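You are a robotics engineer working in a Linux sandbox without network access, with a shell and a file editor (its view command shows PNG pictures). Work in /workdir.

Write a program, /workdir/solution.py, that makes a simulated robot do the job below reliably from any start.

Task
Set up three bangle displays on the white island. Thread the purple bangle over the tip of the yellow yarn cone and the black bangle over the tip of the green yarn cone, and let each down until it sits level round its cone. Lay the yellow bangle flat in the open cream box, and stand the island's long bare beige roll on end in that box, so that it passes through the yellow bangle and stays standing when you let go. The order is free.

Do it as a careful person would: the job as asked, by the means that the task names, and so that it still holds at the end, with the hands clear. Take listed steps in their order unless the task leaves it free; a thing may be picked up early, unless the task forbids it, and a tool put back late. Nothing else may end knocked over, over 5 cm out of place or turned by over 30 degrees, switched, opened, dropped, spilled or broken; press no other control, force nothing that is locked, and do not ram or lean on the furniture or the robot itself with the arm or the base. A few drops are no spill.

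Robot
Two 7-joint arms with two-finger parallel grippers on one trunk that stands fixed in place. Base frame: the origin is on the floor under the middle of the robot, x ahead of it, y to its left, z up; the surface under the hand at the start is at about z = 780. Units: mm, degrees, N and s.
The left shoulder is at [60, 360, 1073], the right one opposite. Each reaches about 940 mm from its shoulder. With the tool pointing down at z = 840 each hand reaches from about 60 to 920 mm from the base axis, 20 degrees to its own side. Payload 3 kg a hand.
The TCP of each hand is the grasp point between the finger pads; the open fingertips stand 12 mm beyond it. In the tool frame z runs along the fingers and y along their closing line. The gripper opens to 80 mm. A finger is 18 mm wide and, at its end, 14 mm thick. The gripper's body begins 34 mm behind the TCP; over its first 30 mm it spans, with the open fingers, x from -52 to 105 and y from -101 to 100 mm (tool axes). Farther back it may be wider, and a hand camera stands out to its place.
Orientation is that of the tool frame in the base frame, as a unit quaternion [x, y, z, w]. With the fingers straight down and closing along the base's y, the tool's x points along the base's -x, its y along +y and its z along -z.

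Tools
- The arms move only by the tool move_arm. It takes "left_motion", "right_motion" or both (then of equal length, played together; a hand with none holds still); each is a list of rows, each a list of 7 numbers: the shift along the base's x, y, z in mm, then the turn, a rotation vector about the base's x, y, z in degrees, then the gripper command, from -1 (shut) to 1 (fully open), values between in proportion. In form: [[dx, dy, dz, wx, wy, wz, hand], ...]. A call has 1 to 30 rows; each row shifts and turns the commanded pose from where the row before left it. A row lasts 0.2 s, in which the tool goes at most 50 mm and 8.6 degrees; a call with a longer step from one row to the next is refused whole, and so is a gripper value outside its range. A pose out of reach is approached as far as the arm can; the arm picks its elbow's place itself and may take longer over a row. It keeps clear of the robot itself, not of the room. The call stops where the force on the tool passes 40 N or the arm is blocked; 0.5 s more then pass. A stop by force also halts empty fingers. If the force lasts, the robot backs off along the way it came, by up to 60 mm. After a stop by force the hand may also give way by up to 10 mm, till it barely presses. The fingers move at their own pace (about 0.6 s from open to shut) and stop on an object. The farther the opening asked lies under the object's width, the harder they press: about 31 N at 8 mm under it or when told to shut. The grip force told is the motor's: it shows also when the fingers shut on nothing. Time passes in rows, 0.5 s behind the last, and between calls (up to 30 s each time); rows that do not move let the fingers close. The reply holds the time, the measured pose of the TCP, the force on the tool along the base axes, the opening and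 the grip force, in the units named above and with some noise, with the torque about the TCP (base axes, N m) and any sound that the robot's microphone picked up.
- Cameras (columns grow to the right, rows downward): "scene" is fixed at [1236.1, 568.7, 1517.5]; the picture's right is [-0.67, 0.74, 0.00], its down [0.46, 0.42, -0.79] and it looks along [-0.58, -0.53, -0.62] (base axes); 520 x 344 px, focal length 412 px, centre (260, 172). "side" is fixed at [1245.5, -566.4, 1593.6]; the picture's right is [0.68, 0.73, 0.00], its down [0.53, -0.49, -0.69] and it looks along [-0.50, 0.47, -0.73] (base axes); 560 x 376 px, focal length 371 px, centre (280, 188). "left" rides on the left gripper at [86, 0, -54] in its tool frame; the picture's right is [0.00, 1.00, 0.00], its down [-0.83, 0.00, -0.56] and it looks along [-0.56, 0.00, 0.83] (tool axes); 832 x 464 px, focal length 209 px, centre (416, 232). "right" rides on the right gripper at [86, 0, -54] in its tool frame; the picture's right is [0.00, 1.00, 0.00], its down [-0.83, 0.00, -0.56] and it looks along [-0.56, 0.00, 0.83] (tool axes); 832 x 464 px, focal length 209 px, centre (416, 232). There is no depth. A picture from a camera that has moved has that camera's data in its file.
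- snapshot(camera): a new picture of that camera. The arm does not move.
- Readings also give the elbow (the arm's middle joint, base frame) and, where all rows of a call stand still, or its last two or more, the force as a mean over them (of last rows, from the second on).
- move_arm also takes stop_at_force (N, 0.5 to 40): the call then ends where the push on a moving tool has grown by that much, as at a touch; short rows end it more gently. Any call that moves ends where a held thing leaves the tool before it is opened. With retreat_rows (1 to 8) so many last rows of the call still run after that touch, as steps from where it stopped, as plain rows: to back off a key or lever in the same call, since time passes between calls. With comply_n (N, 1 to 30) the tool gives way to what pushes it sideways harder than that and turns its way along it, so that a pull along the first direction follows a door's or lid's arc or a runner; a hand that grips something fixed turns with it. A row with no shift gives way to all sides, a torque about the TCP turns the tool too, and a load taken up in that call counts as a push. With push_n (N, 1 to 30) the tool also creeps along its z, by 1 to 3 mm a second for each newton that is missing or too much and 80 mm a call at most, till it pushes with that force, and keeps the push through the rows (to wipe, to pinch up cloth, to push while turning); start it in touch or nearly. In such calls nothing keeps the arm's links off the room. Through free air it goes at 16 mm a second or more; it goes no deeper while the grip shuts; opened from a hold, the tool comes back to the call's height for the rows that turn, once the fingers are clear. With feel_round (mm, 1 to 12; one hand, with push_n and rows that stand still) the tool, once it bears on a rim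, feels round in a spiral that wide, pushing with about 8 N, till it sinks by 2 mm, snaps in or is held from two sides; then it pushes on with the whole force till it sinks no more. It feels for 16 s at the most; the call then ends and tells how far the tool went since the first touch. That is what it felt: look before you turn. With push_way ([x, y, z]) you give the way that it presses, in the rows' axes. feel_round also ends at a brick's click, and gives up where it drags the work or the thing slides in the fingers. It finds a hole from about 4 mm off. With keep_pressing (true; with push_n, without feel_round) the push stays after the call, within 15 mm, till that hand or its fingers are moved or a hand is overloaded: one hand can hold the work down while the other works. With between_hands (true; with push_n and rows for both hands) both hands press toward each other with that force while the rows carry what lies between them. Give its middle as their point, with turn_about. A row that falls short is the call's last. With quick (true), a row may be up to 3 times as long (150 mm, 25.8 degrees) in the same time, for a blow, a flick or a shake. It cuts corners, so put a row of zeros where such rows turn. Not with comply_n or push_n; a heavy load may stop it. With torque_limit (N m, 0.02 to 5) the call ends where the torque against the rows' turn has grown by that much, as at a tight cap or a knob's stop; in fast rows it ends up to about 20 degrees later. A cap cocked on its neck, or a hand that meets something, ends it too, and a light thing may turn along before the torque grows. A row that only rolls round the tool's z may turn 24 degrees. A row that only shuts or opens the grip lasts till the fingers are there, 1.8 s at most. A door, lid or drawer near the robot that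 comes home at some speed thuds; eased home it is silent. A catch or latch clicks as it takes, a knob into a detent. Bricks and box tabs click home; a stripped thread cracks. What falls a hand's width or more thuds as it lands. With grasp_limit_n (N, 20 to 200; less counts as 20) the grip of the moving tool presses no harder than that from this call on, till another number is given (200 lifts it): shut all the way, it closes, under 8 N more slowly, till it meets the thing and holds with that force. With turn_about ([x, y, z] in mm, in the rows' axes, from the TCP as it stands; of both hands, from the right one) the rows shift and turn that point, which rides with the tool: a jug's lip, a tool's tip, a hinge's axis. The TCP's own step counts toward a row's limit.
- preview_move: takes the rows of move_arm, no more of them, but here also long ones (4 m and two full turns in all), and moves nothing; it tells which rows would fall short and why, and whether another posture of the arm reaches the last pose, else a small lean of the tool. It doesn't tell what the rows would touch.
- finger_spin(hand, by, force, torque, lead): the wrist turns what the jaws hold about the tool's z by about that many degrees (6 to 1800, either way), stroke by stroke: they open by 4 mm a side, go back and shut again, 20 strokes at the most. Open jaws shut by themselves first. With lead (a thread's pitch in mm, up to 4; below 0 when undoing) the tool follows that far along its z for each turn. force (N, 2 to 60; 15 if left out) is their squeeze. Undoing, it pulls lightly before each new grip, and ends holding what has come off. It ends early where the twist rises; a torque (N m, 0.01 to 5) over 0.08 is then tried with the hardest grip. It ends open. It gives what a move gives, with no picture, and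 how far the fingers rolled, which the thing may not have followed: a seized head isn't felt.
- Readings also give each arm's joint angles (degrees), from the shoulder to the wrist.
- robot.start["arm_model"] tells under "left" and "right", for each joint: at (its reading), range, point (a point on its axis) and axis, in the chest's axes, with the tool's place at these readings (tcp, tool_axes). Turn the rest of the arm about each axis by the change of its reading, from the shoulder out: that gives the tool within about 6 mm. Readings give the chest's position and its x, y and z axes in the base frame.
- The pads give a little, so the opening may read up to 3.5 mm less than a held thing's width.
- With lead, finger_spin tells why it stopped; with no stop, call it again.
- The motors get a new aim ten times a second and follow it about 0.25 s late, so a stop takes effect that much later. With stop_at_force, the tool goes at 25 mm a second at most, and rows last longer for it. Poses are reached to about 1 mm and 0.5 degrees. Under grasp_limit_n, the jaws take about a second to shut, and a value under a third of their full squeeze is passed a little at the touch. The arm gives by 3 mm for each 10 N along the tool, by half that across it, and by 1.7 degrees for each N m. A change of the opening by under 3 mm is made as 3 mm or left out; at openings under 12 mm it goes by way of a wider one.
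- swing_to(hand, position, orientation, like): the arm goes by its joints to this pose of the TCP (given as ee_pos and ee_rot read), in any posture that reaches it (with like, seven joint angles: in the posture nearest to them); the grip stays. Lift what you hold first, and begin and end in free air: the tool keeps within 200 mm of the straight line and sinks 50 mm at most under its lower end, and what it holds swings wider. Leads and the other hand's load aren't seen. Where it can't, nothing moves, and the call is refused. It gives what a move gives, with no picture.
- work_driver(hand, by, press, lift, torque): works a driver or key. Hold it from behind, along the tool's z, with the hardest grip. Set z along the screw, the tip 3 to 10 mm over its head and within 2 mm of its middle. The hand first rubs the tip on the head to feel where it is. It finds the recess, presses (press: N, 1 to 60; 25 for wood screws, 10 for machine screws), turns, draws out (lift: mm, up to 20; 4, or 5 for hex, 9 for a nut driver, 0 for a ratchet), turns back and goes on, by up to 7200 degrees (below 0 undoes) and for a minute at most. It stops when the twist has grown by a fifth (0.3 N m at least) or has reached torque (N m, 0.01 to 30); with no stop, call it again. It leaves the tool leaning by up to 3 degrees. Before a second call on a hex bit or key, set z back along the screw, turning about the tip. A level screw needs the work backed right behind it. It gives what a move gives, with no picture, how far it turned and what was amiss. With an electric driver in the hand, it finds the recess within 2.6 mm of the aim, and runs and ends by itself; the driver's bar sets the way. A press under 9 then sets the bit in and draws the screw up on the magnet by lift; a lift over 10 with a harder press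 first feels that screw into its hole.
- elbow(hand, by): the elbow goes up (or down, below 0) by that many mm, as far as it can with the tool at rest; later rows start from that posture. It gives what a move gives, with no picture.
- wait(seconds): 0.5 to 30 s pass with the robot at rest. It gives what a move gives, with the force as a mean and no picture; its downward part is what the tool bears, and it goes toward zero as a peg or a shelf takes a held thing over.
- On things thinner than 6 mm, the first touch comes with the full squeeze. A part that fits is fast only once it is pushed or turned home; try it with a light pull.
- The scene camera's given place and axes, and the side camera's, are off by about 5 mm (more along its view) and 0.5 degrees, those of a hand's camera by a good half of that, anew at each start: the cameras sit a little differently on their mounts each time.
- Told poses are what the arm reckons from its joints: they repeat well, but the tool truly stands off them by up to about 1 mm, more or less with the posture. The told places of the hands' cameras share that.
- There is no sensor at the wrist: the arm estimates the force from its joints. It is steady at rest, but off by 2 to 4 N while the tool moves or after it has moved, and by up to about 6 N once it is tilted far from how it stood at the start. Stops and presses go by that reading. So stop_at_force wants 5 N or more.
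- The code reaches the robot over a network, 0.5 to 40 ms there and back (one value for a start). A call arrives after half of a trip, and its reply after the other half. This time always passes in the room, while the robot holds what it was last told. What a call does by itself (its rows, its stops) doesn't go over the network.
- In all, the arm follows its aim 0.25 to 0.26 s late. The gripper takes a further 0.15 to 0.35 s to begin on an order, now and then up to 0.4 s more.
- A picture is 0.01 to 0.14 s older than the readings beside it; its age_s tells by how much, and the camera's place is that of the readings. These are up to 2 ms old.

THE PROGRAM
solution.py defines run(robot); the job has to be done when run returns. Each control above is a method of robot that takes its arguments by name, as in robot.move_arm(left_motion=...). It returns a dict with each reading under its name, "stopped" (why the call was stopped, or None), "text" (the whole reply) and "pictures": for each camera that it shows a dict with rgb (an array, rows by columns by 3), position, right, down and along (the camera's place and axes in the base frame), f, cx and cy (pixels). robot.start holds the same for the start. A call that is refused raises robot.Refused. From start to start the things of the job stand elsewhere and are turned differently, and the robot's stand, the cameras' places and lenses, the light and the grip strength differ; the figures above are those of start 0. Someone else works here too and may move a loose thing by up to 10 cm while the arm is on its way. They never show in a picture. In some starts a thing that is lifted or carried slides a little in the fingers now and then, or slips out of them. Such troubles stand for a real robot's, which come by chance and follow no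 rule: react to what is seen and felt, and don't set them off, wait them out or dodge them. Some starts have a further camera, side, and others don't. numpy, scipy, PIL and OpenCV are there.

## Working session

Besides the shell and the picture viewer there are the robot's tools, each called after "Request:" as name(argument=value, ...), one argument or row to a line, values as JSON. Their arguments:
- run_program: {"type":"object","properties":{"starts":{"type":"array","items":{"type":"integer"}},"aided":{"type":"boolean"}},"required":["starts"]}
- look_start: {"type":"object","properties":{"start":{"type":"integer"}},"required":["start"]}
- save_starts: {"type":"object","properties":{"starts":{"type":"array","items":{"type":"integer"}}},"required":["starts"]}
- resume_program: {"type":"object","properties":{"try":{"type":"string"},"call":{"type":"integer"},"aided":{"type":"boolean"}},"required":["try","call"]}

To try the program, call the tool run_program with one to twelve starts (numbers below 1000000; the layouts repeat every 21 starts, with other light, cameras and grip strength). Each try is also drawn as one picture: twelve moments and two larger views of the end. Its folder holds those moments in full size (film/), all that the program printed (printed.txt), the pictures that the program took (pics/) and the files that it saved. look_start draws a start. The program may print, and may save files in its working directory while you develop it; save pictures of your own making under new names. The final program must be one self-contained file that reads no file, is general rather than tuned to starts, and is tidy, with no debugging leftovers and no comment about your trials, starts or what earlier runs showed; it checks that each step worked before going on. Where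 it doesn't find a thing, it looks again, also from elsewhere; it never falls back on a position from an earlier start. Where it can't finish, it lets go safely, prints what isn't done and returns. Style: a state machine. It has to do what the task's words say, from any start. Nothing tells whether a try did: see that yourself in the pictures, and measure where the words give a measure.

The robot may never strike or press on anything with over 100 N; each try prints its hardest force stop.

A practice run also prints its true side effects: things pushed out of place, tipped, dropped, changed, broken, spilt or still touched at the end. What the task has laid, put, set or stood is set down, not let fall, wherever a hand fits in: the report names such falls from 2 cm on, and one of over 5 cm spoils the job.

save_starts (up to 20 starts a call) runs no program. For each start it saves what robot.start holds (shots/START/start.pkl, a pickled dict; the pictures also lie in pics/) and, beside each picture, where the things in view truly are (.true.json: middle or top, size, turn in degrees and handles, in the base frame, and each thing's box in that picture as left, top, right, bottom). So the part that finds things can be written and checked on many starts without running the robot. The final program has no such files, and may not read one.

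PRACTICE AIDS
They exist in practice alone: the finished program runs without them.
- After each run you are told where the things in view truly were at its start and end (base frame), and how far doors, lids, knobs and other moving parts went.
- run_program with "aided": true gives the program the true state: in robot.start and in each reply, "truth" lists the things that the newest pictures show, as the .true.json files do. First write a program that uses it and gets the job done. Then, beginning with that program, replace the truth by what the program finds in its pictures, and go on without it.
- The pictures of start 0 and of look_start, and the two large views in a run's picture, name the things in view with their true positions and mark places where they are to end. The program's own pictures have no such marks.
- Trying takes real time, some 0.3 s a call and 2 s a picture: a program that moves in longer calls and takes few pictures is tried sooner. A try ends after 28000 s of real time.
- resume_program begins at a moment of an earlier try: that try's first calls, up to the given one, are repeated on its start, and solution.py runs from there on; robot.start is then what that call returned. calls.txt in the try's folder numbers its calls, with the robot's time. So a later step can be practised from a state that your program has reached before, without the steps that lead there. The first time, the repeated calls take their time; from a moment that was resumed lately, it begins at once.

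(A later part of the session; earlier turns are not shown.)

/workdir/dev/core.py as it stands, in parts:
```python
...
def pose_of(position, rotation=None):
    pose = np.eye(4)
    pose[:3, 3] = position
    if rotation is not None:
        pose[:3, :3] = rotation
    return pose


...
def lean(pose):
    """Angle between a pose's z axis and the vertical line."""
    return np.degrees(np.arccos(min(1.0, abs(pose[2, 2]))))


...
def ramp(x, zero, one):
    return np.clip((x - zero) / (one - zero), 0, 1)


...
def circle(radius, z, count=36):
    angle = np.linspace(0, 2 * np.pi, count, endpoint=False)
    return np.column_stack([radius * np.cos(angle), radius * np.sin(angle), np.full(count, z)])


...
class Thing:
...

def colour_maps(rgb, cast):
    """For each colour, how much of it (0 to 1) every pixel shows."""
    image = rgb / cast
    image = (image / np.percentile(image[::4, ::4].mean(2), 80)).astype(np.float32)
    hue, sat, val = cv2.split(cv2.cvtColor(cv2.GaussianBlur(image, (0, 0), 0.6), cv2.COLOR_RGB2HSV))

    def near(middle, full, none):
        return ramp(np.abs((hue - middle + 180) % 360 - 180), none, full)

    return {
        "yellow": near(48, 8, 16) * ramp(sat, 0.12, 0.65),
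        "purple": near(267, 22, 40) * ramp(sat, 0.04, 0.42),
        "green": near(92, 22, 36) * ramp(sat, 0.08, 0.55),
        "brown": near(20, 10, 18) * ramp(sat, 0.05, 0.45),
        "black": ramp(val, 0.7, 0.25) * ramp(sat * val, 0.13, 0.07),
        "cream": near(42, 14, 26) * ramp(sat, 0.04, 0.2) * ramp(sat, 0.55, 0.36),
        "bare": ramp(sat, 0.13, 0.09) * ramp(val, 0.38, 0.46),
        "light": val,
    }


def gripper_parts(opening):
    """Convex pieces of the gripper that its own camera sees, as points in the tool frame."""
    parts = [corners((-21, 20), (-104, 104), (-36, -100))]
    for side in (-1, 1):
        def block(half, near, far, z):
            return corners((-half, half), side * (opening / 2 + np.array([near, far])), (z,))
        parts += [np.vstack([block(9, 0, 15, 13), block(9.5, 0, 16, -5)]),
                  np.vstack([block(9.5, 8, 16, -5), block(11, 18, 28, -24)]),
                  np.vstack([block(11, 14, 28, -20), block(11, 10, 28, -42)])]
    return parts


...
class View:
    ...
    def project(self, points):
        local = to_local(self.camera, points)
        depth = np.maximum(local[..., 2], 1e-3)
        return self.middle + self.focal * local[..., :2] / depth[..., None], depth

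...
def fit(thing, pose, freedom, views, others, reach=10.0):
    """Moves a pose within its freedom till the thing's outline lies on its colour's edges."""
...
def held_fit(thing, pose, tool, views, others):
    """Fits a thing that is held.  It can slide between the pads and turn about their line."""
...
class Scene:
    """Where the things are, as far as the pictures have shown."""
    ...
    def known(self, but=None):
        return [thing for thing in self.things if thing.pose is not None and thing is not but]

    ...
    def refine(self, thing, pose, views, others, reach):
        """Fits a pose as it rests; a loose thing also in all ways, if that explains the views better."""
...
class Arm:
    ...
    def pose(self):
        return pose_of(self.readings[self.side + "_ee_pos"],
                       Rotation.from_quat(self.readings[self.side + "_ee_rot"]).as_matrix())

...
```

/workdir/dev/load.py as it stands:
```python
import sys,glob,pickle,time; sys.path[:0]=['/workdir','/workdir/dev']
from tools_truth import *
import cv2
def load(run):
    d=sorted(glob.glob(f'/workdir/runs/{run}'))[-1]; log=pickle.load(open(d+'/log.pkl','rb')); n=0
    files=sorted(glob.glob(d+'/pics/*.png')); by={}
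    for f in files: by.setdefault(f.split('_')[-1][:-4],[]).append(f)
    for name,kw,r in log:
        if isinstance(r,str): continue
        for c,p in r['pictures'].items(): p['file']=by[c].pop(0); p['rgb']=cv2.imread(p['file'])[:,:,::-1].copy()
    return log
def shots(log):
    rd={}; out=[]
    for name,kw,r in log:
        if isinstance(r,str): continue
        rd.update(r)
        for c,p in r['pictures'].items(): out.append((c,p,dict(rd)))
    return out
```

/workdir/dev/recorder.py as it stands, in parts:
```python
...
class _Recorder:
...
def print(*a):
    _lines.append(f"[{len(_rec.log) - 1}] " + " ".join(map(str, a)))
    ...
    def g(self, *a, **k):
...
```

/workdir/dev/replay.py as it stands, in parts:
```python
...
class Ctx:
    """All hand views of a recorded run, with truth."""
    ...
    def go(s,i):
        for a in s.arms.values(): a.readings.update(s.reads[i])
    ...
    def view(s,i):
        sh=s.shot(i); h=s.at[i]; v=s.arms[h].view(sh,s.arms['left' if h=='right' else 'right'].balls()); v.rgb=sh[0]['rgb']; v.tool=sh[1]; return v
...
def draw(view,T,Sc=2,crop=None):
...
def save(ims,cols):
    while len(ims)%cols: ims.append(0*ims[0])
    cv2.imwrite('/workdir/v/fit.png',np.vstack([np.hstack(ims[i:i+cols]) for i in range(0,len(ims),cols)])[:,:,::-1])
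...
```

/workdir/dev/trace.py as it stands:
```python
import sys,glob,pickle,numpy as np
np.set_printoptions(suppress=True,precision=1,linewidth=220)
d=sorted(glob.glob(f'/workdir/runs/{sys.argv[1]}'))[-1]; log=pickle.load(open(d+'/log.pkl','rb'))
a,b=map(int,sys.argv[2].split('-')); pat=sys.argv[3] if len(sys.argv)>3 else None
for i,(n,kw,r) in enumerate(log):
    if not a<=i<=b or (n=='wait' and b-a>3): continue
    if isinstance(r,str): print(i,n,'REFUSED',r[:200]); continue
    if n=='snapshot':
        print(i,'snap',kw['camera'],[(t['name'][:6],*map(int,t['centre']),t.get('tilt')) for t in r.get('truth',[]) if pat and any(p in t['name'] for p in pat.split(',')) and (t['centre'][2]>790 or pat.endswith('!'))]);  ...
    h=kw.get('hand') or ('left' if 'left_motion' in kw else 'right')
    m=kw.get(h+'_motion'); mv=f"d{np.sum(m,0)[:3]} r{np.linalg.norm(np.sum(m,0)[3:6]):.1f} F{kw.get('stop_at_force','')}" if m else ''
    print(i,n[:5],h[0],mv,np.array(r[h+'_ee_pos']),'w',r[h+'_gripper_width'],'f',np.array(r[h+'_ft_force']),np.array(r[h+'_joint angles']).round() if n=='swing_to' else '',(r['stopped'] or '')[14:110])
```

Request:
run_program(
  starts=[71,72,73,74,75,76,77,78],
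  aided=true,
)

```text
start 71: the program ran to its end; ended at 335 s after 253 calls; force stops 0; side effects: none; picture: runs/013_start71/film.png
truly, at the start (base frame, mm): bangle middle [834.0, 393.0, 788.0], turned 23.0 degrees; yarn cone middle [873.0, 238.0, 847.0], turned -170.0 degrees; bangle middle [618.0, -304.0, 788.0], turned -86.0 degrees; yarn cone middle [816.0, -308.0, 847.0], turned -102.0 degrees; bangle middle [710.0, 318.0, 788.0], turned 154.0 degrees; small gift box middle [809.0, 52.0, 802.0], turned -165.0 degrees; bracelet roll middle [522.0, -194.0, 801.0], turned 91.0 degrees; bangle middle [546.0, -400.0, 788.0], turned -90.0 degrees; island shell drawer middle [616.0, -55.0, 653.0], slid to 0.0 (shut 0.0, open 336.0); sunglasses middle [926.0, -48.0, 804.0], turned -78.0 degrees
truly, at the end (base frame, mm): bangle middle [873.0, 238.0, 878.0], turned 20.0 degrees; yarn cone middle [873.0, 238.0, 847.0], turned -169.0 degrees; bangle middle [818.0, -309.0, 876.0], turned -13.0 degrees; yarn cone middle [818.0, -309.0, 847.0], turned -103.0 degrees; bangle middle [809.0, 52.0, 792.0], turned 158.0 degrees; small gift box middle [809.0, 52.0, 802.0], turned -165.0 degrees; bracelet roll middle [809.0, 53.0, 919.0], turned 73.0 degrees; snap press lever middle [888.0, -590.0, 1100.0], turned to -0.0 degrees (shut 0.0, open 48.0)
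truly, parts that move: island shell drawer slides from 0 (shut) to 336 (open) mm: 0 at the start, 0 to 0 on the way, 0 at the end; snap press lever turns from 0 (shut) to 48 (open) degrees: -0 at the start, -0 to -0 on the way, -0 at the end; snap press ram slides from 0 (shut) to 40 (open) mm: -0 at the start, -0 to -0 on the way, -0 at the end; island bracelet drawer slides from 0 (shut) to 336 (open) mm: 0 at the start, 0 to 0 on the way, 0 at the end; hat stretcher crank turns from 0 (shut) to 360 (open) degrees: 0 at the start, 0 to 0 on the way, 0 at the end; island ribbon drawer slides from 0 (shut) to 336 (open) mm: 0 at the start, 0 to 0 on the way, 0 at the end; hat stretcher block slides from -22 (shut) to 0 (open) mm: 0 at the start, 0 to 0 on the way, 0 at the end; hat stretcher nut slides from -1 (shut) to 26 (open) mm: 0 at the start, 0 to 0 on the way, 0 at the end
[182] Setback: what is left cannot be seen or reached.
[206] Setback: what is left cannot be seen or reached.
[229] Setback: what is left cannot be seen or reached.
[253] Not done: the yellow bangle flat in the box.
[253] Not done: the roll on end in the box, through the yellow bangle.

start 72: the program ran to its end; ended at 267 s after 194 calls; force stops 0; side effects: none; picture: runs/013_start72/film.png
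truly, at the start (base frame, mm): bangle middle [719.0, 230.0, 788.0], turned 57.0 degrees; yarn cone middle [839.0, 223.0, 847.0], turned 146.0 degrees; bangle middle [627.0, -202.0, 788.0], turned -26.0 degrees; yarn cone middle [682.0, -379.0, 847.0], turned -69.0 degrees; bangle middle [525.0, 345.0, 788.0], turned 92.0 degrees; small gift box middle [789.0, -6.0, 802.0], turned 159.0 degrees; bracelet roll middle [540.0, 18.0, 801.0], turned -141.0 degrees; bangle middle [580.0, -310.0, 788.0], turned -90.0 degrees; island bracelet drawer middle [616.0, 408.0, 653.0], slid to 0.0 (shut 0.0, open 336.0)
truly, at the end (base frame, mm): bangle middle [839.0, 223.0, 878.0], turned 37.0 degrees; yarn cone middle [839.0, 223.0, 847.0], turned 146.0 degrees; bangle middle [682.0, -381.0, 879.0], turned -62.0 degrees; yarn cone middle [683.0, -380.0, 847.0], turned -72.0 degrees; bangle middle [788.0, -7.0, 792.0], turned -29.0 degrees; small gift box middle [789.0, -6.0, 802.0], turned 159.0 degrees; bracelet roll middle [788.0, -6.0, 919.0], turned 132.0 degrees; snap press lever middle [888.0, -540.0, 1100.0], turned to -0.0 degrees (shut 0.0, open 48.0)
truly, parts that move: island bracelet drawer slides from 0 (shut) to 336 (open) mm: 0 at the start, 0 to 0 on the way, 0 at the end; snap press lever turns from 0 (shut) to 48 (open) degrees: -0 at the start, -0 to -0 on the way, -0 at the end; snap press ram slides from 0 (shut) to 40 (open) mm: -0 at the start, -0 to -0 on the way, -0 at the end; island shell drawer slides from 0 (shut) to 336 (open) mm: 0 at the start, 0 to 0 on the way, 0 at the end; island ribbon drawer slides from 0 (shut) to 336 (open) mm: 0 at the start, 0 to 0 on the way, 0 at the end; hat stretcher crank turns from 0 (shut) to 360 (open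) degrees: 0 at the start, 0 to 0 on the way, 0 at the end

start 73: the program ran to its end; ended at 366 s after 265 calls; force stops 0; side effects: none; picture: runs/013_start73/film.png
truly, at the start (base frame, mm): bangle middle [665.0, 466.0, 788.0], turned 83.0 degrees; yarn cone middle [635.0, 315.0, 847.0], turned -35.0 degrees; bangle middle [526.0, -487.0, 788.0], turned 51.0 degrees; yarn cone middle [739.0, -425.0, 847.0], turned -74.0 degrees; bangle middle [673.0, 192.0, 788.0], turned -147.0 degrees; small gift box middle [651.0, 20.0, 802.0], turned -23.0 degrees; bracelet roll middle [698.0, -142.0, 801.0], turned -2.0 degrees; bangle middle [529.0, -350.0, 788.0], turned -90.0 degrees; leather tab middle [730.0, -520.0, 782.0], turned -84.0 degrees; snap press lever middle [888.0, -540.0, 1100.0], turned to -0.0 degrees (shut 0.0, open 48.0); leather tab middle [775.0, -520.0, 782.0], turned -90.0 degrees
truly, at the end (base frame, mm): bangle middle [635.0, 315.0, 877.0], turned 68.0 degrees; yarn cone middle [635.0, 315.0, 847.0], turned -36.0 degrees; bangle middle [739.0, -425.0, 876.0], turned -30.0 degrees; yarn cone middle [739.0, -425.0, 847.0], turned -75.0 degrees; bangle middle [653.0, 20.0, 792.0], turned 151.0 degrees; small gift box middle [651.0, 20.0, 802.0], turned -23.0 degrees; bracelet roll middle [651.0, 19.0, 919.0], turned 154.0 degrees; snap press lever middle [888.0, -540.0, 1100.0], turned to -0.0 degrees (shut 0.0, open 48.0)
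truly, parts that move: snap press lever turns from 0 (shut) to 48 (open) degrees: -0 at the start, -0 to -0 on the way, -0 at the end; snap press ram slides from 0 (shut) to 40 (open) mm: -0 at the start, -0 to -0 on the way, -0 at the end; island bracelet drawer slides from 0 (shut) to 336 (open) mm: 0 at the start, 0 to 0 on the way, 0 at the end; island shell drawer slides from 0 (shut) to 336 (open) mm: 0 at the start, 0 to 0 on the way, 0 at the end; island ribbon drawer slides from 0 (shut) to 336 (open) mm: 0 at the start, 0 to 0 on the way, 0 at the end; hat stretcher crank turns from 0 (shut) to 360 (open) degrees: 0 at the start, 0 to 0 on the way, 0 at the end; hat stretcher block slides from -22 (shut) to 0 (open) mm: 0 at the start, 0 to 0 on the way, 0 at the end; hat stretcher nut slides from -1 (shut) to 26 (open) mm: 0 at the start, 0 to 0 on the way, 0 at the end
[195] Setback: what is left cannot be seen or reached.
[217] Setback: what is left cannot be seen or reached.
[241] Setback: what is left cannot be seen or reached.
[265] Not done: the yellow bangle flat in the box.
[265] Not done: the roll on end in the box, through the yellow bangle.

start 74: the program ran to its end; ended at 386 s after 259 calls; force stops 0; side effects: none; picture: runs/013_start74/film.png
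truly, at the start (base frame, mm): bangle middle [842.0, 312.0, 788.0], turned 100.0 degrees; yarn cone middle [709.0, 173.0, 847.0], turned 179.0 degrees; bangle middle [638.0, -128.0, 788.0], turned -83.0 degrees; yarn cone middle [924.0, -425.0, 847.0], turned 127.0 degrees; bangle middle [542.0, 287.0, 788.0], turned -24.0 degrees; small gift box middle [571.0, -273.0, 802.0], turned 173.0 degrees; bracelet roll middle [471.0, -228.0, 801.0], turned -90.0 degrees; bangle middle [580.0, -430.0, 788.0], turned -90.0 degrees; snap press lever middle [888.0, -590.0, 1100.0], turned to -0.0 degrees (shut 0.0, open 48.0); leather tab middle [730.0, -570.0, 782.0], turned -84.0 degrees; snap press ram middle [890.0, -590.0, 925.0], slid to -0.0 (shut 0.0, open 40.0); leather tab middle [775.0, -570.0, 782.0], turned -90.0 degrees
truly, at the end (base frame, mm): bangle middle [710.0, 172.0, 878.0], turned 112.0 degrees; yarn cone middle [710.0, 172.0, 847.0], turned 179.0 degrees; bangle middle [925.0, -426.0, 876.0], turned -85.0 degrees; yarn cone middle [925.0, -426.0, 847.0], turned 125.0 degrees; bangle middle [571.0, -274.0, 792.0], turned 90.0 degrees; small gift box middle [571.0, -273.0, 802.0], turned 173.0 degrees; bracelet roll middle [667.0, 5.0, 801.0], turned -28.0 degrees; snap press lever middle [888.0, -590.0, 1100.0], turned to -0.0 degrees (shut 0.0, open 48.0)
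truly, parts that move: snap press lever turns from 0 (shut) to 48 (open) degrees: -0 at the start, -0 to -0 on the way, -0 at the end; snap press ram slides from 0 (shut) to 40 (open) mm: -0 at the start, -0 to -0 on the way, -0 at the end; island bracelet drawer slides from 0 (shut) to 336 (open) mm: 0 at the start, 0 to 0 on the way, 0 at the end; island shell drawer slides from 0 (shut) to 336 (open) mm: 0 at the start, 0 to 0 on the way, 0 at the end; hat stretcher crank turns from 0 (shut) to 360 (open) degrees: 0 at the start, 0 to 0 on the way, 0 at the end; island ribbon drawer slides from 0 (shut) to 336 (open) mm: 0 at the start, 0 to 0 on the way, 0 at the end; hat stretcher block slides from -22 (shut) to 0 (open) mm: 0 at the start, 0 to 0 on the way, 0 at the end; hat stretcher nut slides from -1 (shut) to 26 (open) mm: 0 at the start, 0 to 0 on the way, 0 at the end
[79] Setback: the right hand stopped short of its aim.
[200] Setback: the cream roll does not sit in the fingers as it should.
[240] Setback: the cream roll does not sit in the fingers as it should.
[259] Not done: the roll on end in the box, through the yellow bangle.

start 75: the program ran to its end; ended at 265 s after 190 calls; force stops 0; side effects: none; picture: runs/013_start75/film.png
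truly, at the start (base frame, mm): bangle middle [667.0, 330.0, 788.0], turned 14.0 degrees; yarn cone middle [861.0, 149.0, 847.0], turned 130.0 degrees; bangle middle [875.0, -374.0, 788.0], turned -30.0 degrees; yarn cone middle [845.0, -536.0, 847.0], turned 24.0 degrees; bangle middle [501.0, 35.0, 788.0], turned 28.0 degrees; small gift box middle [855.0, -184.0, 802.0], turned 10.0 degrees; bracelet roll middle [571.0, -183.0, 801.0], turned 100.0 degrees; bangle middle [621.0, -450.0, 788.0], turned -90.0 degrees
truly, at the end (base frame, mm): bangle middle [862.0, 148.0, 878.0], turned -129.0 degrees; yarn cone middle [861.0, 148.0, 847.0], turned 130.0 degrees; bangle middle [846.0, -536.0, 879.0], turned -28.0 degrees; yarn cone middle [846.0, -536.0, 847.0], turned 24.0 degrees; bangle middle [855.0, -184.0, 792.0], turned 83.0 degrees; small gift box middle [855.0, -184.0, 802.0], turned 10.0 degrees; bracelet roll middle [858.0, -182.0, 919.0], turned -66.0 degrees
truly, parts that move: snap press lever turns from 0 (shut) to 48 (open) degrees: -0 at the start, -0 to -0 on the way, -0 at the end; snap press ram slides from 0 (shut) to 40 (open) mm: -0 at the start, -0 to -0 on the way, -0 at the end; island bracelet drawer slides from 0 (shut) to 336 (open) mm: 0 at the start, 0 to 0 on the way, 0 at the end; island shell drawer slides from 0 (shut) to 336 (open) mm: 0 at the start, 0 to 0 on the way, 0 at the end; hat stretcher crank turns from 0 (shut) to 360 (open) degrees: 0 at the start, 0 to 0 on the way, 0 at the end; hat stretcher block slides from -22 (shut) to 0 (open) mm: 0 at the start, 0 to 0 on the way, 0 at the end; hat stretcher nut slides from -1 (shut) to 26 (open) mm: 0 at the start, 0 to 0 on the way, 0 at the end

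start 76: the program ran to its end; ended at 370 s after 271 calls; force stops 0; side effects: none; picture: runs/013_start76/film.png
truly, at the start (base frame, mm): bangle middle [780.0, 336.0, 788.0], turned -86.0 degrees; yarn cone middle [635.0, 288.0, 847.0], turned -161.0 degrees; bangle middle [773.0, -119.0, 788.0], turned 8.0 degrees; yarn cone middle [659.0, -144.0, 847.0], turned 84.0 degrees; bangle middle [492.0, 313.0, 788.0], turned -27.0 degrees; small gift box middle [676.0, 17.0, 802.0], turned -169.0 degrees; bracelet roll middle [479.0, 106.0, 801.0], turned 85.0 degrees; bangle middle [530.0, -350.0, 788.0], turned -90.0 degrees; island bracelet drawer middle [616.0, 408.0, 653.0], slid to 0.0 (shut 0.0, open 336.0)
truly, at the end (base frame, mm): bangle middle [636.0, 288.0, 877.0], turned -58.0 degrees; yarn cone middle [636.0, 289.0, 847.0], turned -162.0 degrees; bangle middle [659.0, -144.0, 878.0], turned -174.0 degrees; yarn cone middle [659.0, -144.0, 847.0], turned 84.0 degrees; bangle middle [676.0, 18.0, 792.0], turned -28.0 degrees; small gift box middle [676.0, 17.0, 802.0], turned -169.0 degrees; bracelet roll middle [680.0, 15.0, 919.0], turned 154.0 degrees; snap press lever middle [888.0, -540.0, 1100.0], turned to -0.0 degrees (shut 0.0, open 48.0)
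truly, parts that move: island bracelet drawer slides from 0 (shut) to 336 (open) mm: 0 at the start, 0 to 0 on the way, 0 at the end; snap press lever turns from 0 (shut) to 48 (open) degrees: -0 at the start, -0 to -0 on the way, -0 at the end; snap press ram slides from 0 (shut) to 40 (open) mm: -0 at the start, -0 to -0 on the way, -0 at the end; island shell drawer slides from 0 (shut) to 336 (open) mm: 0 at the start, 0 to 0 on the way, 0 at the end; hat stretcher crank turns from 0 (shut) to 360 (open) degrees: 0 at the start, 0 to 0 on the way, 0 at the end
[199] Setback: what is left cannot be seen or reached.
[224] Setback: what is left cannot be seen or reached.
[247] Setback: what is left cannot be seen or reached.
[271] Not done: the yellow bangle flat in the box.
[271] Not done: the roll on end in the box, through the yellow bangle.

start 77: the program ran to its end; ended at 348 s after 249 calls; force stops 0; side effects: none; picture: runs/013_start77/film.png
truly, at the start (base frame, mm): bangle middle [765.0, 252.0, 788.0], turned -46.0 degrees; yarn cone middle [906.0, 338.0, 847.0], turned -18.0 degrees; bangle middle [586.0, -156.0, 788.0], turned -180.0 degrees; yarn cone middle [834.0, -302.0, 847.0], turned -173.0 degrees; bangle middle [510.0, 113.0, 788.0], turned -149.0 degrees; small gift box middle [774.0, -49.0, 802.0], turned -144.0 degrees; bracelet roll middle [475.0, -100.0, 801.0], turned -95.0 degrees; bangle middle [511.0, -350.0, 788.0], turned -90.0 degrees; snap press lever middle [888.0, -540.0, 1100.0], turned to -0.0 degrees (shut 0.0, open 48.0)
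truly, at the end (base frame, mm): bangle middle [907.0, 337.0, 878.0], turned -82.0 degrees; yarn cone middle [907.0, 337.0, 847.0], turned -18.0 degrees; bangle middle [834.0, -302.0, 878.0], turned -34.0 degrees; yarn cone middle [834.0, -302.0, 847.0], turned -173.0 degrees; bangle middle [773.0, -50.0, 792.0], turned 72.0 degrees; small gift box middle [774.0, -49.0, 802.0], turned -144.0 degrees; bracelet roll middle [772.0, -50.0, 919.0], turned 12.0 degrees; snap press lever middle [888.0, -540.0, 1100.0], turned to -0.0 degrees (shut 0.0, open 48.0)
truly, parts that move: snap press lever turns from 0 (shut) to 48 (open) degrees: -0 at the start, -0 to -0 on the way, -0 at the end; snap press ram slides from 0 (shut) to 40 (open) mm: -0 at the start, -0 to -0 on the way, -0 at the end; island bracelet drawer slides from 0 (shut) to 336 (open) mm: 0 at the start, 0 to 0 on the way, 0 at the end; island shell drawer slides from 0 (shut) to 336 (open) mm: 0 at the start, 0 to 0 on the way, 0 at the end; island ribbon drawer slides from 0 (shut) to 336 (open) mm: 0 at the start, 0 to 0 on the way, 0 at the end; hat stretcher crank turns from 0 (shut) to 360 (open) degrees: 0 at the start, 0 to 0 on the way, 0 at the end; hat stretcher block slides from -22 (shut) to 0 (open) mm: 0 at the start, 0 to 0 on the way, 0 at the end; hat stretcher nut slides from -1 (shut) to 26 (open) mm: 0 at the start, 0 to 0 on the way, 0 at the end
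[75] Setback: the black bangle is not in the right hand.

start 78: the program ran to its end; ended at 356 s after 250 calls; force stops 0; side effects: none; picture: runs/013_start78/film.png
truly, at the start (base frame, mm): bangle middle [679.0, 195.0, 788.0], turned 108.0 degrees; yarn cone middle [817.0, 254.0, 847.0], turned 82.0 degrees; bangle middle [654.0, -257.0, 788.0], turned -128.0 degrees; yarn cone middle [918.0, -315.0, 847.0], turned -67.0 degrees; bangle middle [644.0, 412.0, 788.0], turned -54.0 degrees; small gift box middle [795.0, 93.0, 802.0], turned -1.0 degrees; bracelet roll middle [446.0, 109.0, 801.0], turned -71.0 degrees; bangle middle [530.0, -297.0, 788.0], turned -90.0 degrees; snap press lever middle [838.0, -440.0, 1100.0], turned to -0.0 degrees (shut 0.0, open 48.0)
truly, at the end (base frame, mm): bangle middle [817.0, 253.0, 876.0], turned 126.0 degrees; yarn cone middle [817.0, 252.0, 847.0], turned 81.0 degrees; bangle middle [919.0, -315.0, 879.0], turned -88.0 degrees; yarn cone middle [918.0, -315.0, 847.0], turned -67.0 degrees; bangle middle [794.0, 92.0, 792.0], turned 138.0 degrees; small gift box middle [795.0, 93.0, 802.0], turned -1.0 degrees; bracelet roll middle [798.0, 92.0, 919.0], turned 8.0 degrees; snap press lever middle [838.0, -440.0, 1100.0], turned to -0.0 degrees (shut 0.0, open 48.0)
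truly, parts that move: snap press lever turns from 0 (shut) to 48 (open) degrees: -0 at the start, -0 to -0 on the way, -0 at the end; snap press ram slides from 0 (shut) to 40 (open) mm: -0 at the start, -0 to -0 on the way, -0 at the end; island shell drawer slides from 0 (shut) to 336 (open) mm: 0 at the start, 0 to 0 on the way, 0 at the end; island bracelet drawer slides from 0 (shut) to 336 (open) mm: 0 at the start, 0 to 0 on the way, 0 at the end; hat stretcher crank turns from 0 (shut) to 360 (open) degrees: 0 at the start, 0 to 0 on the way, 0 at the end; island ribbon drawer slides from 0 (shut) to 336 (open) mm: 0 at the start, 0 to 0 on the way, 0 at the end; hat stretcher block slides from -22 (shut) to 0 (open) mm: 0 at the start, 0 to 0 on the way, 0 at the end; hat stretcher nut slides from -1 (shut) to 26 (open) mm: 0 at the start, 0 to 0 on the way, 0 at the end
[159] Setback: the cream roll does not sit in the fingers as it should.
```

```bash
cd /workdir && cat >> dev/replay.py <<'E'
def scene_at(C,i):
    """Scene with the beliefs at snapshot i."""
    b=C.log[i][2]['belief']; sc=S.Scene(); by={t.name:t for t in sc.things}
    for n,p in b['poses'].items(): by[n].pose=None if p is None else p.copy()
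    if b['load']:
        C.go(i); by[b['load']].pose=C.arms[b['side']].pose@b['in_hand']
    return sc,by,b
def true_of(C,i,thing):
    key={'bangle':'bangle','roll':'bracelet roll','cone':'yarn cone','box':'small gift box'}[thing.name.split()[1]]
    T=[t for t in C.log[i][2].get('truth',[]) if t['name']==key]
    if not T: return None
    return min(T,key=lambda t:np.linalg.norm(np.array(t['centre'])-thing.place))
def states(run): print(' '.join(__import__('re').sub(r'cpu [0-9.]* ?','',l.strip()) for l in open(f'/workdir/runs/{run}/states.txt') if '] Done' not in l))
RUNS=lambda pat:[d.split('/')[-1] for d in sorted(glob.glob('/workdir/runs/'+pat))]
E
cat > /tmp/c.py <<'E'
from replay import *
for run in RUNS('01[123]_*'):
    C=Ctx(run); out=[]
    for i in C.at:
        b=C.log[i][2].get('belief')
        if not b or b['load']!='cream roll' or b['goal'][0]!='Standing': continue
        sc,by,b=scene_at(C,i); v=C.view(i); t=by['cream roll']; tr=true_of(C,i,t); tool=C.arms[b['side']].pose
        f=S.held_fit(t,t.pose,tool,[v],sc.known(but=t))
        if tr: out.append(f"{i}: prior{t.place-tr['centre']} fit{f.pose[:3,3]-tr['centre']} lean {S.lean(f.pose):.0f}/{90-tr['tilt']} s{f.support:.2f} n{f.seen}")
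    print(run[-2:],' | '.join(out[:3]))
E
dev/py /tmp/c.py
```

```text
64 145: prior[-1.6  0.7  1.2] fit[-0.1  0.3 -0.9] lean 0/-1 s0.76 n131 | 149: prior[ 0.2  0.4 -0.9] fit[ 0.8  0.3 -6.9] lean 0/0 s0.67 n105 | 152: prior[ 0.4 -0.2 -6.2] fit[ 0.6 -0.2 -5.4] lean 0/0 s0.72 n109
65 236: prior[0.2 0.6 2.7] fit[-0.1 -0.5 -1.4] lean 0/0 s0.83 n111 | 240: prior[-0.5 -0.6  2.4] fit[-0.3 -0.1 -7.7] lean 0/0 s0.69 n96 | 243: prior[-0.4 -0.1 -7.5] fit[-0.4 -0.1 -7. ] lean 0/0 s0.71 n102
66 154: prior[-0.1 -0.   0.1] fit[-0.1 -0.7  1.5] lean 0/0 s0.78 n104 | 158: prior[ 0.1 -0.   1.1] fit[ 0.1  0.4 -0.5] lean 0/0 s0.65 n82 | 161: prior[ 0.5  0.1 -0.6] fit[ 0.5  0.4 -0.7] lean 0/0 s0.68 n81
67 186: prior[ 0.3  0.8 -1.3] fit[ 0.4  1.  -0.6] lean 1/0 s0.87 n89 | 190: prior[ 0.3  0.6 -0.9] fit[ 0.4  0.8 -2.7] lean 0/0 s0.71 n77 | 193: prior[ 0.8  0.6 -3.2] fit[ 0.8  0.6 -3.1] lean 0/-1 s0.72 n78
68 145: prior[-0.1 -0.5 -0.3] fit[-0.4 -1.5 -1.2] lean 0/0 s0.78 n94 | 149: prior[-0.2 -0.6 -1.3] fit[-0.4 -1.1 -2.5] lean 1/-1 s0.68 n77 | 152: prior[-0.1 -2.  -1.8] fit[-0.  -1.7 -1.6] lean 0/0 s0.68 n82
69 197: prior[-0.1 -4.   2.8] fit[ 0.9 -0.2  9.5] lean 0/-1 s0.61 n97 | 201: prior[ 0.5 -0.   9.5] fit[ 0.3 -0.7  0.3] lean 0/-1 s0.74 n73 | 204: prior[ 0.4 -0.1  0.1] fit[ 0.5 -0.1 -1.3] lean 0/-1 s0.74 n77
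70 
71 141: prior[-0.1 -0.2 -0.3] fit[-0.  -0.2 -2. ] lean 0/0 s0.73 n113 | 145: prior[-0.8 -0.2 -2. ] fit[-0.7  0.   1. ] lean 1/0 s0.57 n100 | 148: prior[-0.4  0.8  0.8] fit[-0.3  0.8  1.3] lean 0/1 s0.61 n100
72 147: prior[ 0.4 -0.5  0. ] fit[ 0.3 -0.9  2.3] lean 0/0 s0.86 n107 | 151: prior[ 0.6 -0.9  2.7] fit[ 0.6 -0.7 -1.2] lean 0/0 s0.67 n100 | 154: prior[ 0.2 -0.3 -1. ] fit[ 0.1 -0.6 -6.7] lean 0/0 s0.61 n98
73 150: prior[-0.7  0.1  0.8] fit[-0.3 -0.5  1.8] lean 0/0 s0.81 n99 | 154: prior[-0.4 -0.4  1.4] fit[-0.2 -0.7 -1.7] lean 0/0 s0.69 n93 | 157: prior[ 0.2 -1.  -0.9] fit[-0.2 -0.4 -0.8] lean 0/0 s0.71 n96
74 196: prior[-1.2 -1.3  4. ] fit[-1.2 -1.2 -0.2] lean 0/0 s0.69 n130 | 200: prior[-1.9 -1.2 -0.9] fit[-1.7 -1.  -0.3] lean 0/0 s0.55 n106 | 240: prior[-0.8  3.7  0.2] fit[-0.8  3.7  0.2] lean 0/1 s0.00 n0
75 149: prior[-0.6  0.2  0.5] fit[-1.6 -1.5  0.8] lean 0/0 s0.80 n80 | 153: prior[-2.  -1.3  0.7] fit[-1.7 -0.9 -0.8] lean 0/-1 s0.75 n64 | 156: prior[-1.3 -1.4 -0.9] fit[-1.2 -1.2 -1.1] lean 0/0 s0.70 n64
76 152: prior[-0.1  0.2 -2.3] fit[ 0.3 -0.4 -4.6] lean 1/0 s0.76 n110 | 156: prior[ 0.6 -0.2 -4.5] fit[0.1 0.7 0.2] lean 1/-1 s0.61 n100 | 159: prior[0.1 0.7 0.2] fit[0.1 0.7 0.5] lean 0/-1 s0.59 n98
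77 204: prior[-2.   0.9  4. ] fit[-2.   0.8 -1.4] lean 0/0 s0.77 n125 | 208: prior[-1.7  0.6 -1.7] fit[-1.8  1.  -1.7] lean 0/0 s0.67 n101 | 211: prior[-1.7  1.4 -1.6] fit[-1.8  1.8 -1.4] lean 0/0 s0.64 n104
78 155: prior[-0.5  0.7 -1. ] fit[-0.5  0.6 -1.6] lean 1/0 s0.69 n105 | 159: prior[-0.1  0.3 -1.8] fit[-0.5 -1.  -7.4] lean 1/0 s0.55 n103 | 203: prior[-0.1  3.3  0.3] fit[0.7 0.4 0.4] lean 0/1 s0.81 n135
```

```bash
cd /workdir && cat > /tmp/a.py <<'E'
from replay import *
ims=[]
for run in ('013_start71','013_start73','013_start76'):
    C=Ctx(run)
    idx=[k for k,c in C.at.items() if c in('left','right') and C.log[k][2]['belief']['state']=='survey'][6:12]
    sc,by,b=scene_at(C,idx[0]); V=[C.view(k) for k in idx]
    t=by['yellow bangle']; r=by['cream roll']; print(run,'roll belief',r.place,S.lean(r.pose).round(1),true_of(C,idx[1],r)['centre'])
    r.pose=S.pose_of(np.array(true_of(C,idx[1],r)['centre']))
    print([ (round(float(g.support),2),g.seen) for g in [S.fit(t,t.pose,S.SLIDE,[v],sc.known(but=t)) for v in V]], S.fit(t,t.pose,S.SLIDE,V,sc.known(but=t))[1:])
    row=[[],[]]
    for v in V[1:5]:
        u=v.project(t.place)[0]; x,y=np.clip(u,[30,30],[802,434]).astype(int); crop=(x-25,y-25,x+25,y+25)
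        row[0].append(draw(v,[t,r,sc.box],3,crop)); rgb=v.rgb; v.rgb=np.repeat((v.maps['yellow']*255).astype(np.uint8)[...,None],3,2); row[1].append(draw(v,[t,r,sc.box],3,crop))
    ims+=row[0]+row[1]
save(ims,8)
E
dev/py /tmp/a.py
```

```text
013_start71 roll belief [807.   54.1 920.9] 0.0 [809.0, 53.0, 919.0]
[(0.5, 36), (0.45, 44), (0.65, 34), (0.73, 33), (0.5, 42), (0.85, 33)] (np.float64(0.5185185185185185), 216)
013_start73 roll belief [649.4  17.1 917.9] 0.1 [651.0, 19.0, 919.0]
[(0.0, 0), (0.48, 42), (0.74, 38), (0.0, 0), (0.4, 43), (0.58, 33)] (np.float64(0.474025974025974), 154)
013_start76 roll belief [693.6  24.1 911.1] 5.5 [680.0, 15.0, 919.0]
[(0.5, 10), (0.51, 45), (0.74, 35), (0.79, 33), (0.48, 42), (0.47, 34)] (np.float64(0.4742268041237113), 194)
```

View /workdir/v/fit.png

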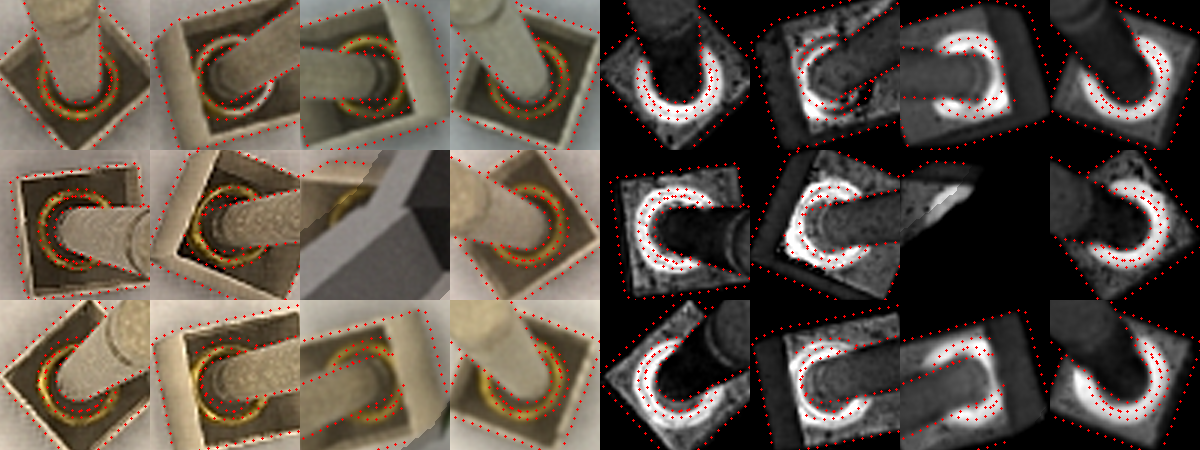

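```bash
cd /workdir && cat > dev/evalv.py <<'E'
from replay import *
from collections import defaultdict
def evaluate(runs,variants,names,kinds=('survey','final','reach','held','base','after')):
    res=defaultdict(list)
    for run in runs:
        C=Ctx(run); sur=[k for k,c in C.at.items() if c in('left','right') and C.log[k][2]['belief']['state']=='survey']
        for vn,setup in variants.items():
            setup()
            def rec(kind,t,f,tr,prior=None):
                if tr is None or t.name not in names: return
                c=np.array(tr['centre'],float); e=f.pose[:3,3]-c
                if 'cone' in t.name or 'box' in t.name: e[2]=0
                tilt=(90-tr['tilt'] if 'roll' in t.name else tr['tilt'])
                if np.linalg.norm(e)<30: res[kind,t.name,vn].append((np.hypot(*e[:2]),e[2],abs(S.lean(f.pose)-abs(tilt)),f.support,f.seen,run[-2:]))
            later=[k for k in C.at if k>sur[5] and C.log[k][2]['belief']['state']=='reach'][0]
            for kind,idx,at in (('survey',sur[:6],later),('final',sur[6:12],None)):
                if kind not in kinds or len(idx)<6: continue
                sc,by,b=scene_at(C,at or idx[0]); V=[C.view(k) for k in idx]
                trs={t.name:next((x for x in sorted(filter(None,(true_of(C,k,t) for k in idx)),key=lambda x:np.linalg.norm(np.array(x['centre'])-t.place))),None) for t in sc.known()}
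                if kind=='final' and trs['cream roll']['centre'][2]>900: by['cream roll'].pose=S.pose_of(np.array(trs['cream roll']['centre'],float))
                elif kind=='final': continue
                for t in sc.known():
                    if t.name in names: rec(kind,t,S.fit(t,t.pose,S.SLIDE,V,sc.known(but=t)),trs[t.name])
            for i,c in C.at.items():
                b=C.log[i][2]['belief']
                if b['state']=='survey': continue
                sc,by,b=scene_at(C,i); t=by[b['goal'][1]]
                base={'purple bangle':'yellow cone','black bangle':'green cone','yellow bangle':'cream box','cream roll':'yellow bangle'}[t.name]
                if t.name not in names and base not in names: continue
                v=C.view(i)
                if b['load'] and 'held' in kinds and t.name in names and b['goal'][0]!='OnIsland': rec('held',t,S.held_fit(t,t.pose,C.arms[b['side']].pose,[v],sc.known(but=t)),true_of(C,i,t))
                if b['state']=='lower' and 'base' in kinds and base in names and b['goal'][0]!='OnIsland': u=by[base]; rec('base',u,sc.refine(u,u.pose,[v],sc.known(but=u),10),true_of(C,i,u))
                k={'reach':'reach','release':'after'}.get(b['state'])
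                if k in kinds and t.name in names: rec(k,t,sc.refine(t,t.pose,[v],sc.known(but=t),10),true_of(C,i,t))
    for key in sorted(res):
        a=np.array([r[:5] for r in res[key]],float)
        print(f"{key[0]:6s} {key[1]:13s} {key[2]:5s} n{len(a):3d} xy {a[:,0].mean():.1f}/{a[:,0].max():.1f} z {a[:,1].mean():.1f}/{np.abs(a[:,1]).max():.1f} tilt {a[:,2].mean():.1f}/{a[:,2].max():.1f} sup {a[:,3].mean():.2f}/{np.percentile(a[:,3],10):.2f}/{a[:,3].min():.2f} seen {a[:,4].min():.0f}")
    return res
E
cat > /tmp/e.py <<'E'
from evalv import *
src=open('/workdir/dev/core.py').read(); a=src.index('def colour_maps'); fn=src[a:src.index('def gripper_parts')]
def var(expr): return lambda: exec(fn.replace('near(48, 8, 16) * ramp(sat, 0.12, 0.65)',expr),S.__dict__)
V={'old':var('near(48, 8, 16) * ramp(sat, 0.12, 0.65)'),
 'min':var('near(48, 8, 16) * np.minimum(ramp(sat, 0.12, 0.65), ramp(sat*val,0.1,0.42))'),
 'min2':var('near(48, 8, 16) * np.minimum(ramp(sat, 0.12, 0.65), ramp(sat*val,0.12,0.34))')}
evaluate(RUNS('01[123]_*')[::2],V,['yellow bangle','yellow cone'])
E
time dev/py /tmp/e.py
```

```text
after  yellow bangle min   n 10 xy 1.0/1.9 z 1.5/3.7 tilt 3.1/10.3 sup 0.99/0.94/0.92 seen 81
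after  yellow bangle min2  n 10 xy 1.1/1.8 z 1.3/4.9 tilt 1.3/5.8 sup 0.99/0.99/0.95 seen 81
after  yellow bangle old   n 10 xy 1.3/2.5 z 1.4/4.9 tilt 1.3/5.9 sup 0.94/0.89/0.88 seen 81
base   yellow bangle min   n 25 xy 3.0/8.2 z 1.4/4.9 tilt 0.2/0.3 sup 0.94/0.89/0.64 seen 15
base   yellow bangle min2  n 25 xy 3.0/8.2 z 1.4/4.9 tilt 0.2/0.3 sup 0.94/0.86/0.64 seen 15
base   yellow bangle old   n 25 xy 3.1/8.1 z 1.4/4.9 tilt 0.2/0.3 sup 0.85/0.70/0.55 seen 15
base   yellow cone   min   n 18 xy 1.4/1.9 z 0.0/0.0 tilt 0.0/0.0 sup 0.89/0.65/0.50 seen 69
base   yellow cone   min2  n 18 xy 1.4/2.0 z 0.0/0.0 tilt 0.0/0.0 sup 0.87/0.62/0.47 seen 69
base   yellow cone   old   n 18 xy 1.2/1.6 z 0.0/0.0 tilt 0.0/0.0 sup 0.95/0.81/0.62 seen 69
final  yellow bangle min   n  6 xy 1.4/2.1 z 1.2/4.9 tilt 0.1/0.2 sup 0.91/0.84/0.83 seen 174
final  yellow bangle min2  n  6 xy 1.5/2.2 z 1.2/4.9 tilt 0.1/0.2 sup 0.88/0.80/0.75 seen 175
final  yellow bangle old   n  6 xy 4.4/5.3 z 1.2/4.9 tilt 0.1/0.2 sup 0.54/0.48/0.47 seen 181
final  yellow cone   min   n  6 xy 1.5/3.0 z 0.0/0.0 tilt 0.0/0.0 sup 0.87/0.81/0.78 seen 178
final  yellow cone   min2  n  6 xy 1.5/3.2 z 0.0/0.0 tilt 0.0/0.0 sup 0.88/0.81/0.79 seen 177
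final  yellow cone   old   n  6 xy 1.5/3.1 z 0.0/0.0 tilt 0.0/0.0 sup 0.89/0.83/0.80 seen 175
held   yellow bangle min   n 44 xy 0.9/2.2 z 0.6/2.8 tilt 2.1/5.7 sup 0.99/0.98/0.88 seen 111
held   yellow bangle min2  n 44 xy 0.9/2.4 z 0.7/2.9 tilt 2.3/5.7 sup 0.99/0.98/0.84 seen 111
held   yellow bangle old   n 44 xy 0.9/2.4 z 0.8/3.1 tilt 2.1/5.7 sup 0.99/0.98/0.80 seen 111
reach  yellow bangle min   n 20 xy 0.5/1.1 z 0.1/1.4 tilt 0.6/5.9 sup 0.99/0.97/0.90 seen 76
reach  yellow bangle min2  n 20 xy 0.5/1.0 z 0.1/1.4 tilt 0.6/5.9 sup 0.99/0.97/0.90 seen 76
reach  yellow bangle old   n 20 xy 0.5/1.0 z 0.1/1.4 tilt 0.6/5.9 sup 0.99/0.96/0.90 seen 76
survey yellow bangle min   n  8 xy 1.6/3.1 z 0.0/0.0 tilt 0.0/0.0 sup 0.97/0.90/0.85 seen 262
survey yellow bangle min2  n  8 xy 1.6/3.0 z 0.0/0.0 tilt 0.0/0.0 sup 0.97/0.90/0.85 seen 262
survey yellow bangle old   n  8 xy 1.6/2.9 z 0.0/0.0 tilt 0.0/0.0 sup 0.97/0.91/0.87 seen 262
survey yellow cone   min   n  8 xy 1.2/1.9 z 0.0/0.0 tilt 0.0/0.0 sup 0.92/0.87/0.86 seen 185
survey yellow cone   min2  n  8 xy 1.2/1.8 z 0.0/0.0 tilt 0.0/0.0 sup 0.93/0.88/0.88 seen 185
survey yellow cone   old   n  8 xy 1.2/1.8 z 0.0/0.0 tilt 0.0/0.0 sup 0.94/0.91/0.89 seen 185
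real	0m50.391s
user	0m48.479s
sys	0m1.088s
```

```bash
cd /workdir && cat > /tmp/a.py <<'E'
from replay import *
cases=[]
for run in RUNS('01[123]_*'):
    C=Ctx(run)
    for i in C.at:
        b=C.log[i][2]['belief']
        if b['state']=='lower' and b['goal'][0]=='OnCone':
            sc,by,b=scene_at(C,i); u=sc.cones[b['load']=='black bangle']; v=C.view(i)
            f=S.fit(u,u.pose,S.SLIDE,[v],sc.known(but=u)); u.pose=f.pose
            p=v.project(u.place+[0,0,80])[0]; x,y=np.clip(p,[150,130],[682,334]).astype(int)
            cases.append((f.support,run[-2:],i,draw(v,[u,by[b['load']]],1,(x-150,y-130,x+150,y+130))))
cases.sort(key=lambda c:c[0]); print([(round(float(c[0]),2),c[1],c[2]) for c in cases[:12]],len(cases))
save([c[3] for c in cases[:8]],4)
E
dev/py /tmp/a.py
```

```text
[(0.62, '78', 56), (0.66, '64', 85), (0.66, '78', 53), (0.69, '68', 84), (0.73, '70', 87), (0.74, '69', 127), (0.75, '76', 96), (0.75, '66', 86), (0.77, '70', 90), (0.77, '74', 131), (0.78, '76', 93), (0.79, '71', 84)] 66
```

View /workdir/v/fit.png

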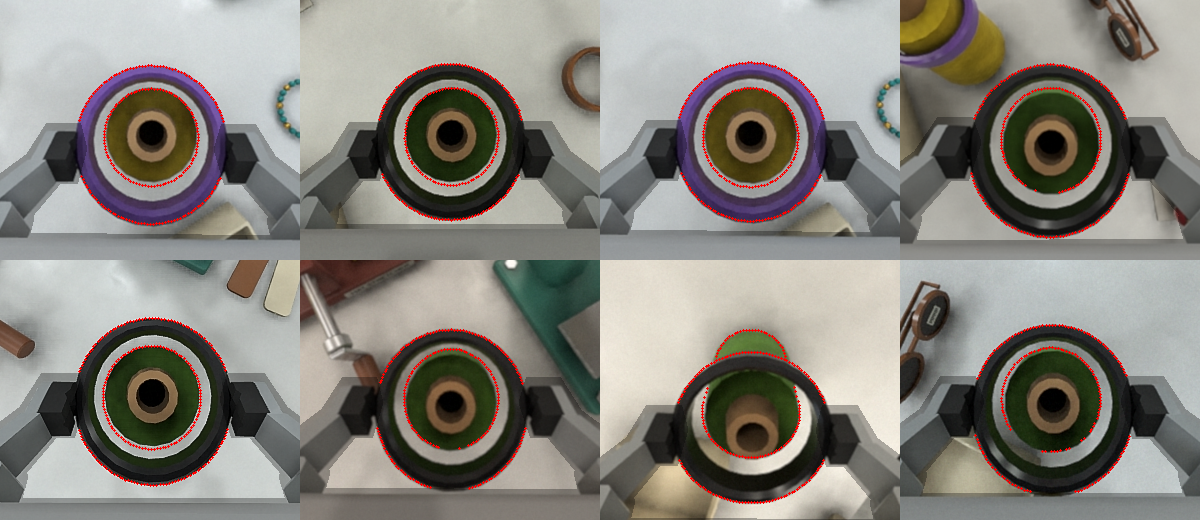

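```bash
cd /workdir && cat > /tmp/a.py <<'E'
from replay import *
import itertools
from collections import defaultdict
res=defaultdict(list)
for run in RUNS('01[123]_*')[::2]:
    C=Ctx(run)
    for i in C.at:
        b=C.log[i][2]['belief']
        if b['state'] in('lower','release') and b['goal'][0]=='OnCone':
            sc,by,b=scene_at(C,i); u=sc.cones[b['goal'][1]=='black bangle']; v=C.view(i); tr=true_of(C,i,u)
            for F,SH,Y in itertools.product((39,40),(25.5,26.5,27.5,28.5),(108,112,116,120)):
                u.shape.points=np.vstack([S.circle(F,2),S.circle(SH,Y)])
                f=S.fit(u,u.pose,S.SLIDE,[v],sc.known(but=u)); res[F,SH,Y].append((f.support,np.linalg.norm(f.pose[:2,3]-tr['centre'][:2])))
for k,a in sorted(res.items(),key=lambda kv:-np.mean(kv[1],0)[0])[:10]: a=np.array(a); print(k,f"{a[:,0].mean():.3f} {a[:,0].min():.2f} err {a[:,1].mean():.2f} {a[:,1].max():.1f}")
a=np.array(res[39,27.5,116]); print('now',a[:,0].mean().round(3),a[:,0].min().round(2),a[:,1].mean().round(2))
E
dev/py /tmp/a.py; dev/py -c "
from replay import *
states('013_start74')"; python3 dev/trace.py 013_start74 66-81 'xx'
```

```text
(40, 27.5, 112) 0.889 0.19 err 0.89 3.7
(40, 26.5, 116) 0.879 0.11 err 0.94 3.4
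(40, 28.5, 108) 0.879 0.00 err 0.96 3.7
(39, 27.5, 112) 0.876 0.17 err 0.87 3.3
(39, 28.5, 108) 0.873 0.12 err 0.94 3.6
(39, 26.5, 116) 0.863 0.17 err 0.85 2.8
(40, 25.5, 120) 0.860 0.18 err 1.17 4.7
(40, 27.5, 108) 0.860 0.19 err 1.62 4.9
(40, 26.5, 120) 0.858 0.13 err 1.19 4.0
(39, 26.5, 120) 0.856 0.19 err 1.31 4.0
now 0.839 0.18 1.23
<begin 0-2 > <survey 2-27 > <choose 27-27 left purple bangle OnCone cost 1.7> <reach 27-42 > <grasp 42-46 > <carry 46-48 cost 1.9> <lower 48-55 > <release 55-65 > <choose 65-65 right black bangle OnCone cost 1.6> <reach 65-77 > <grasp 77-79 > [79] Setback: the right hand stopped short of its aim. <recover 79-85 > <survey 85-108 > <choose 108-108 right black bangle OnCone cost 1.8> <reach 108-120 > <grasp 120-124 > <carry 124-125 cost 3.2> <lower 125-132 > <release 132-139 > <choose 139-139 right yellow bangle InBox cost 2.1> <reach 139-149 > <grasp 149-153 > <carry 153-157 cost 3.0> <lower 157-167 > <release 167-175 > <choose 175-175 right cream roll Standing cost 1.6> <reach 175-184 > <grasp 184-186 > <carry 186-194 cost 0.6> <lower 194-200 > [200] Setback: the cream roll does not sit in the fingers as it should. <recover 200-202 > <carry 202-209 cost 1.5> <lower 209-216 > <release 216-223 > <choose 223-223 right cream roll Standing cost 0.8> <reach 223-232 > <grasp 232-234 > <carry 234-238 cost 0.8> <lower 238-240 > [240] Setback: the cream roll does not sit in the fingers as it should. <recover 240-242 > <carry 242-244 cost 0.8> <lower 244-251 > <release 251-259 > <choose 259-259 right cream roll OnIsland cost 0.8> <finish 259-259 > [259] Not done: the roll on end in the box, through the yellow bangle.
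66 swing r  [ 634.  -317.1 1209.6] w 79.9 f [2.2 0.4 1. ] [  18.   -5.  -10.  108.  -16.   67. -132.] 
67 swing r  [ 676.5 -197.9 1078.2] w 79.9 f [-0.3 -0.6  0.9] [ 27.  23.  -6.  86. -22.  84. -83.] 
68 swing r  [649.  -99.8 917.2] w 79.9 f [-0.1 -0.3  0.9] [ 33.  52.  -1.  63. -27. 102. -35.] 
70 snap right []
71 move_ r d[ -1.8   0.8 -80.4] r0.1 F [646.4 -99.1 836.1] w 79.9 f [-0.9  1.3  1.3]  
73 snap right []
74 move_ r d[  0.9   0.5 -39.4] r0.2 F6 [647.3 -98.2 797.1] w 79.9 f [-1.4 -0.9  1. ]  
76 snap right []
77 move_ r d[ -8.5 -25.3  -0.4] r0.2 F6 [ 639.4 -123.6  796.4] w 79.9 f [ 0.  -0.1  2.1]  
78 move_ r d[0. 0. 0.] r0.0 F [ 639.3 -123.9  796.2] w 72.8 f [ 0.  -0.1  2.2]  
79 move_ r d[  0.   0. 110.] r0.0 F [ 639.4 -123.8  864. ] w 62.9 f [ 0.9 -0.6  0.8]   5 (right hand): the held thing left the tool; the commanded pose is now the measured one
81 move_ r d[  0.   0. 110.] r0.0 F10 [ 639.  -123.9  973.7] w 0.0 f [-0.5  0.1  0.1]  
```

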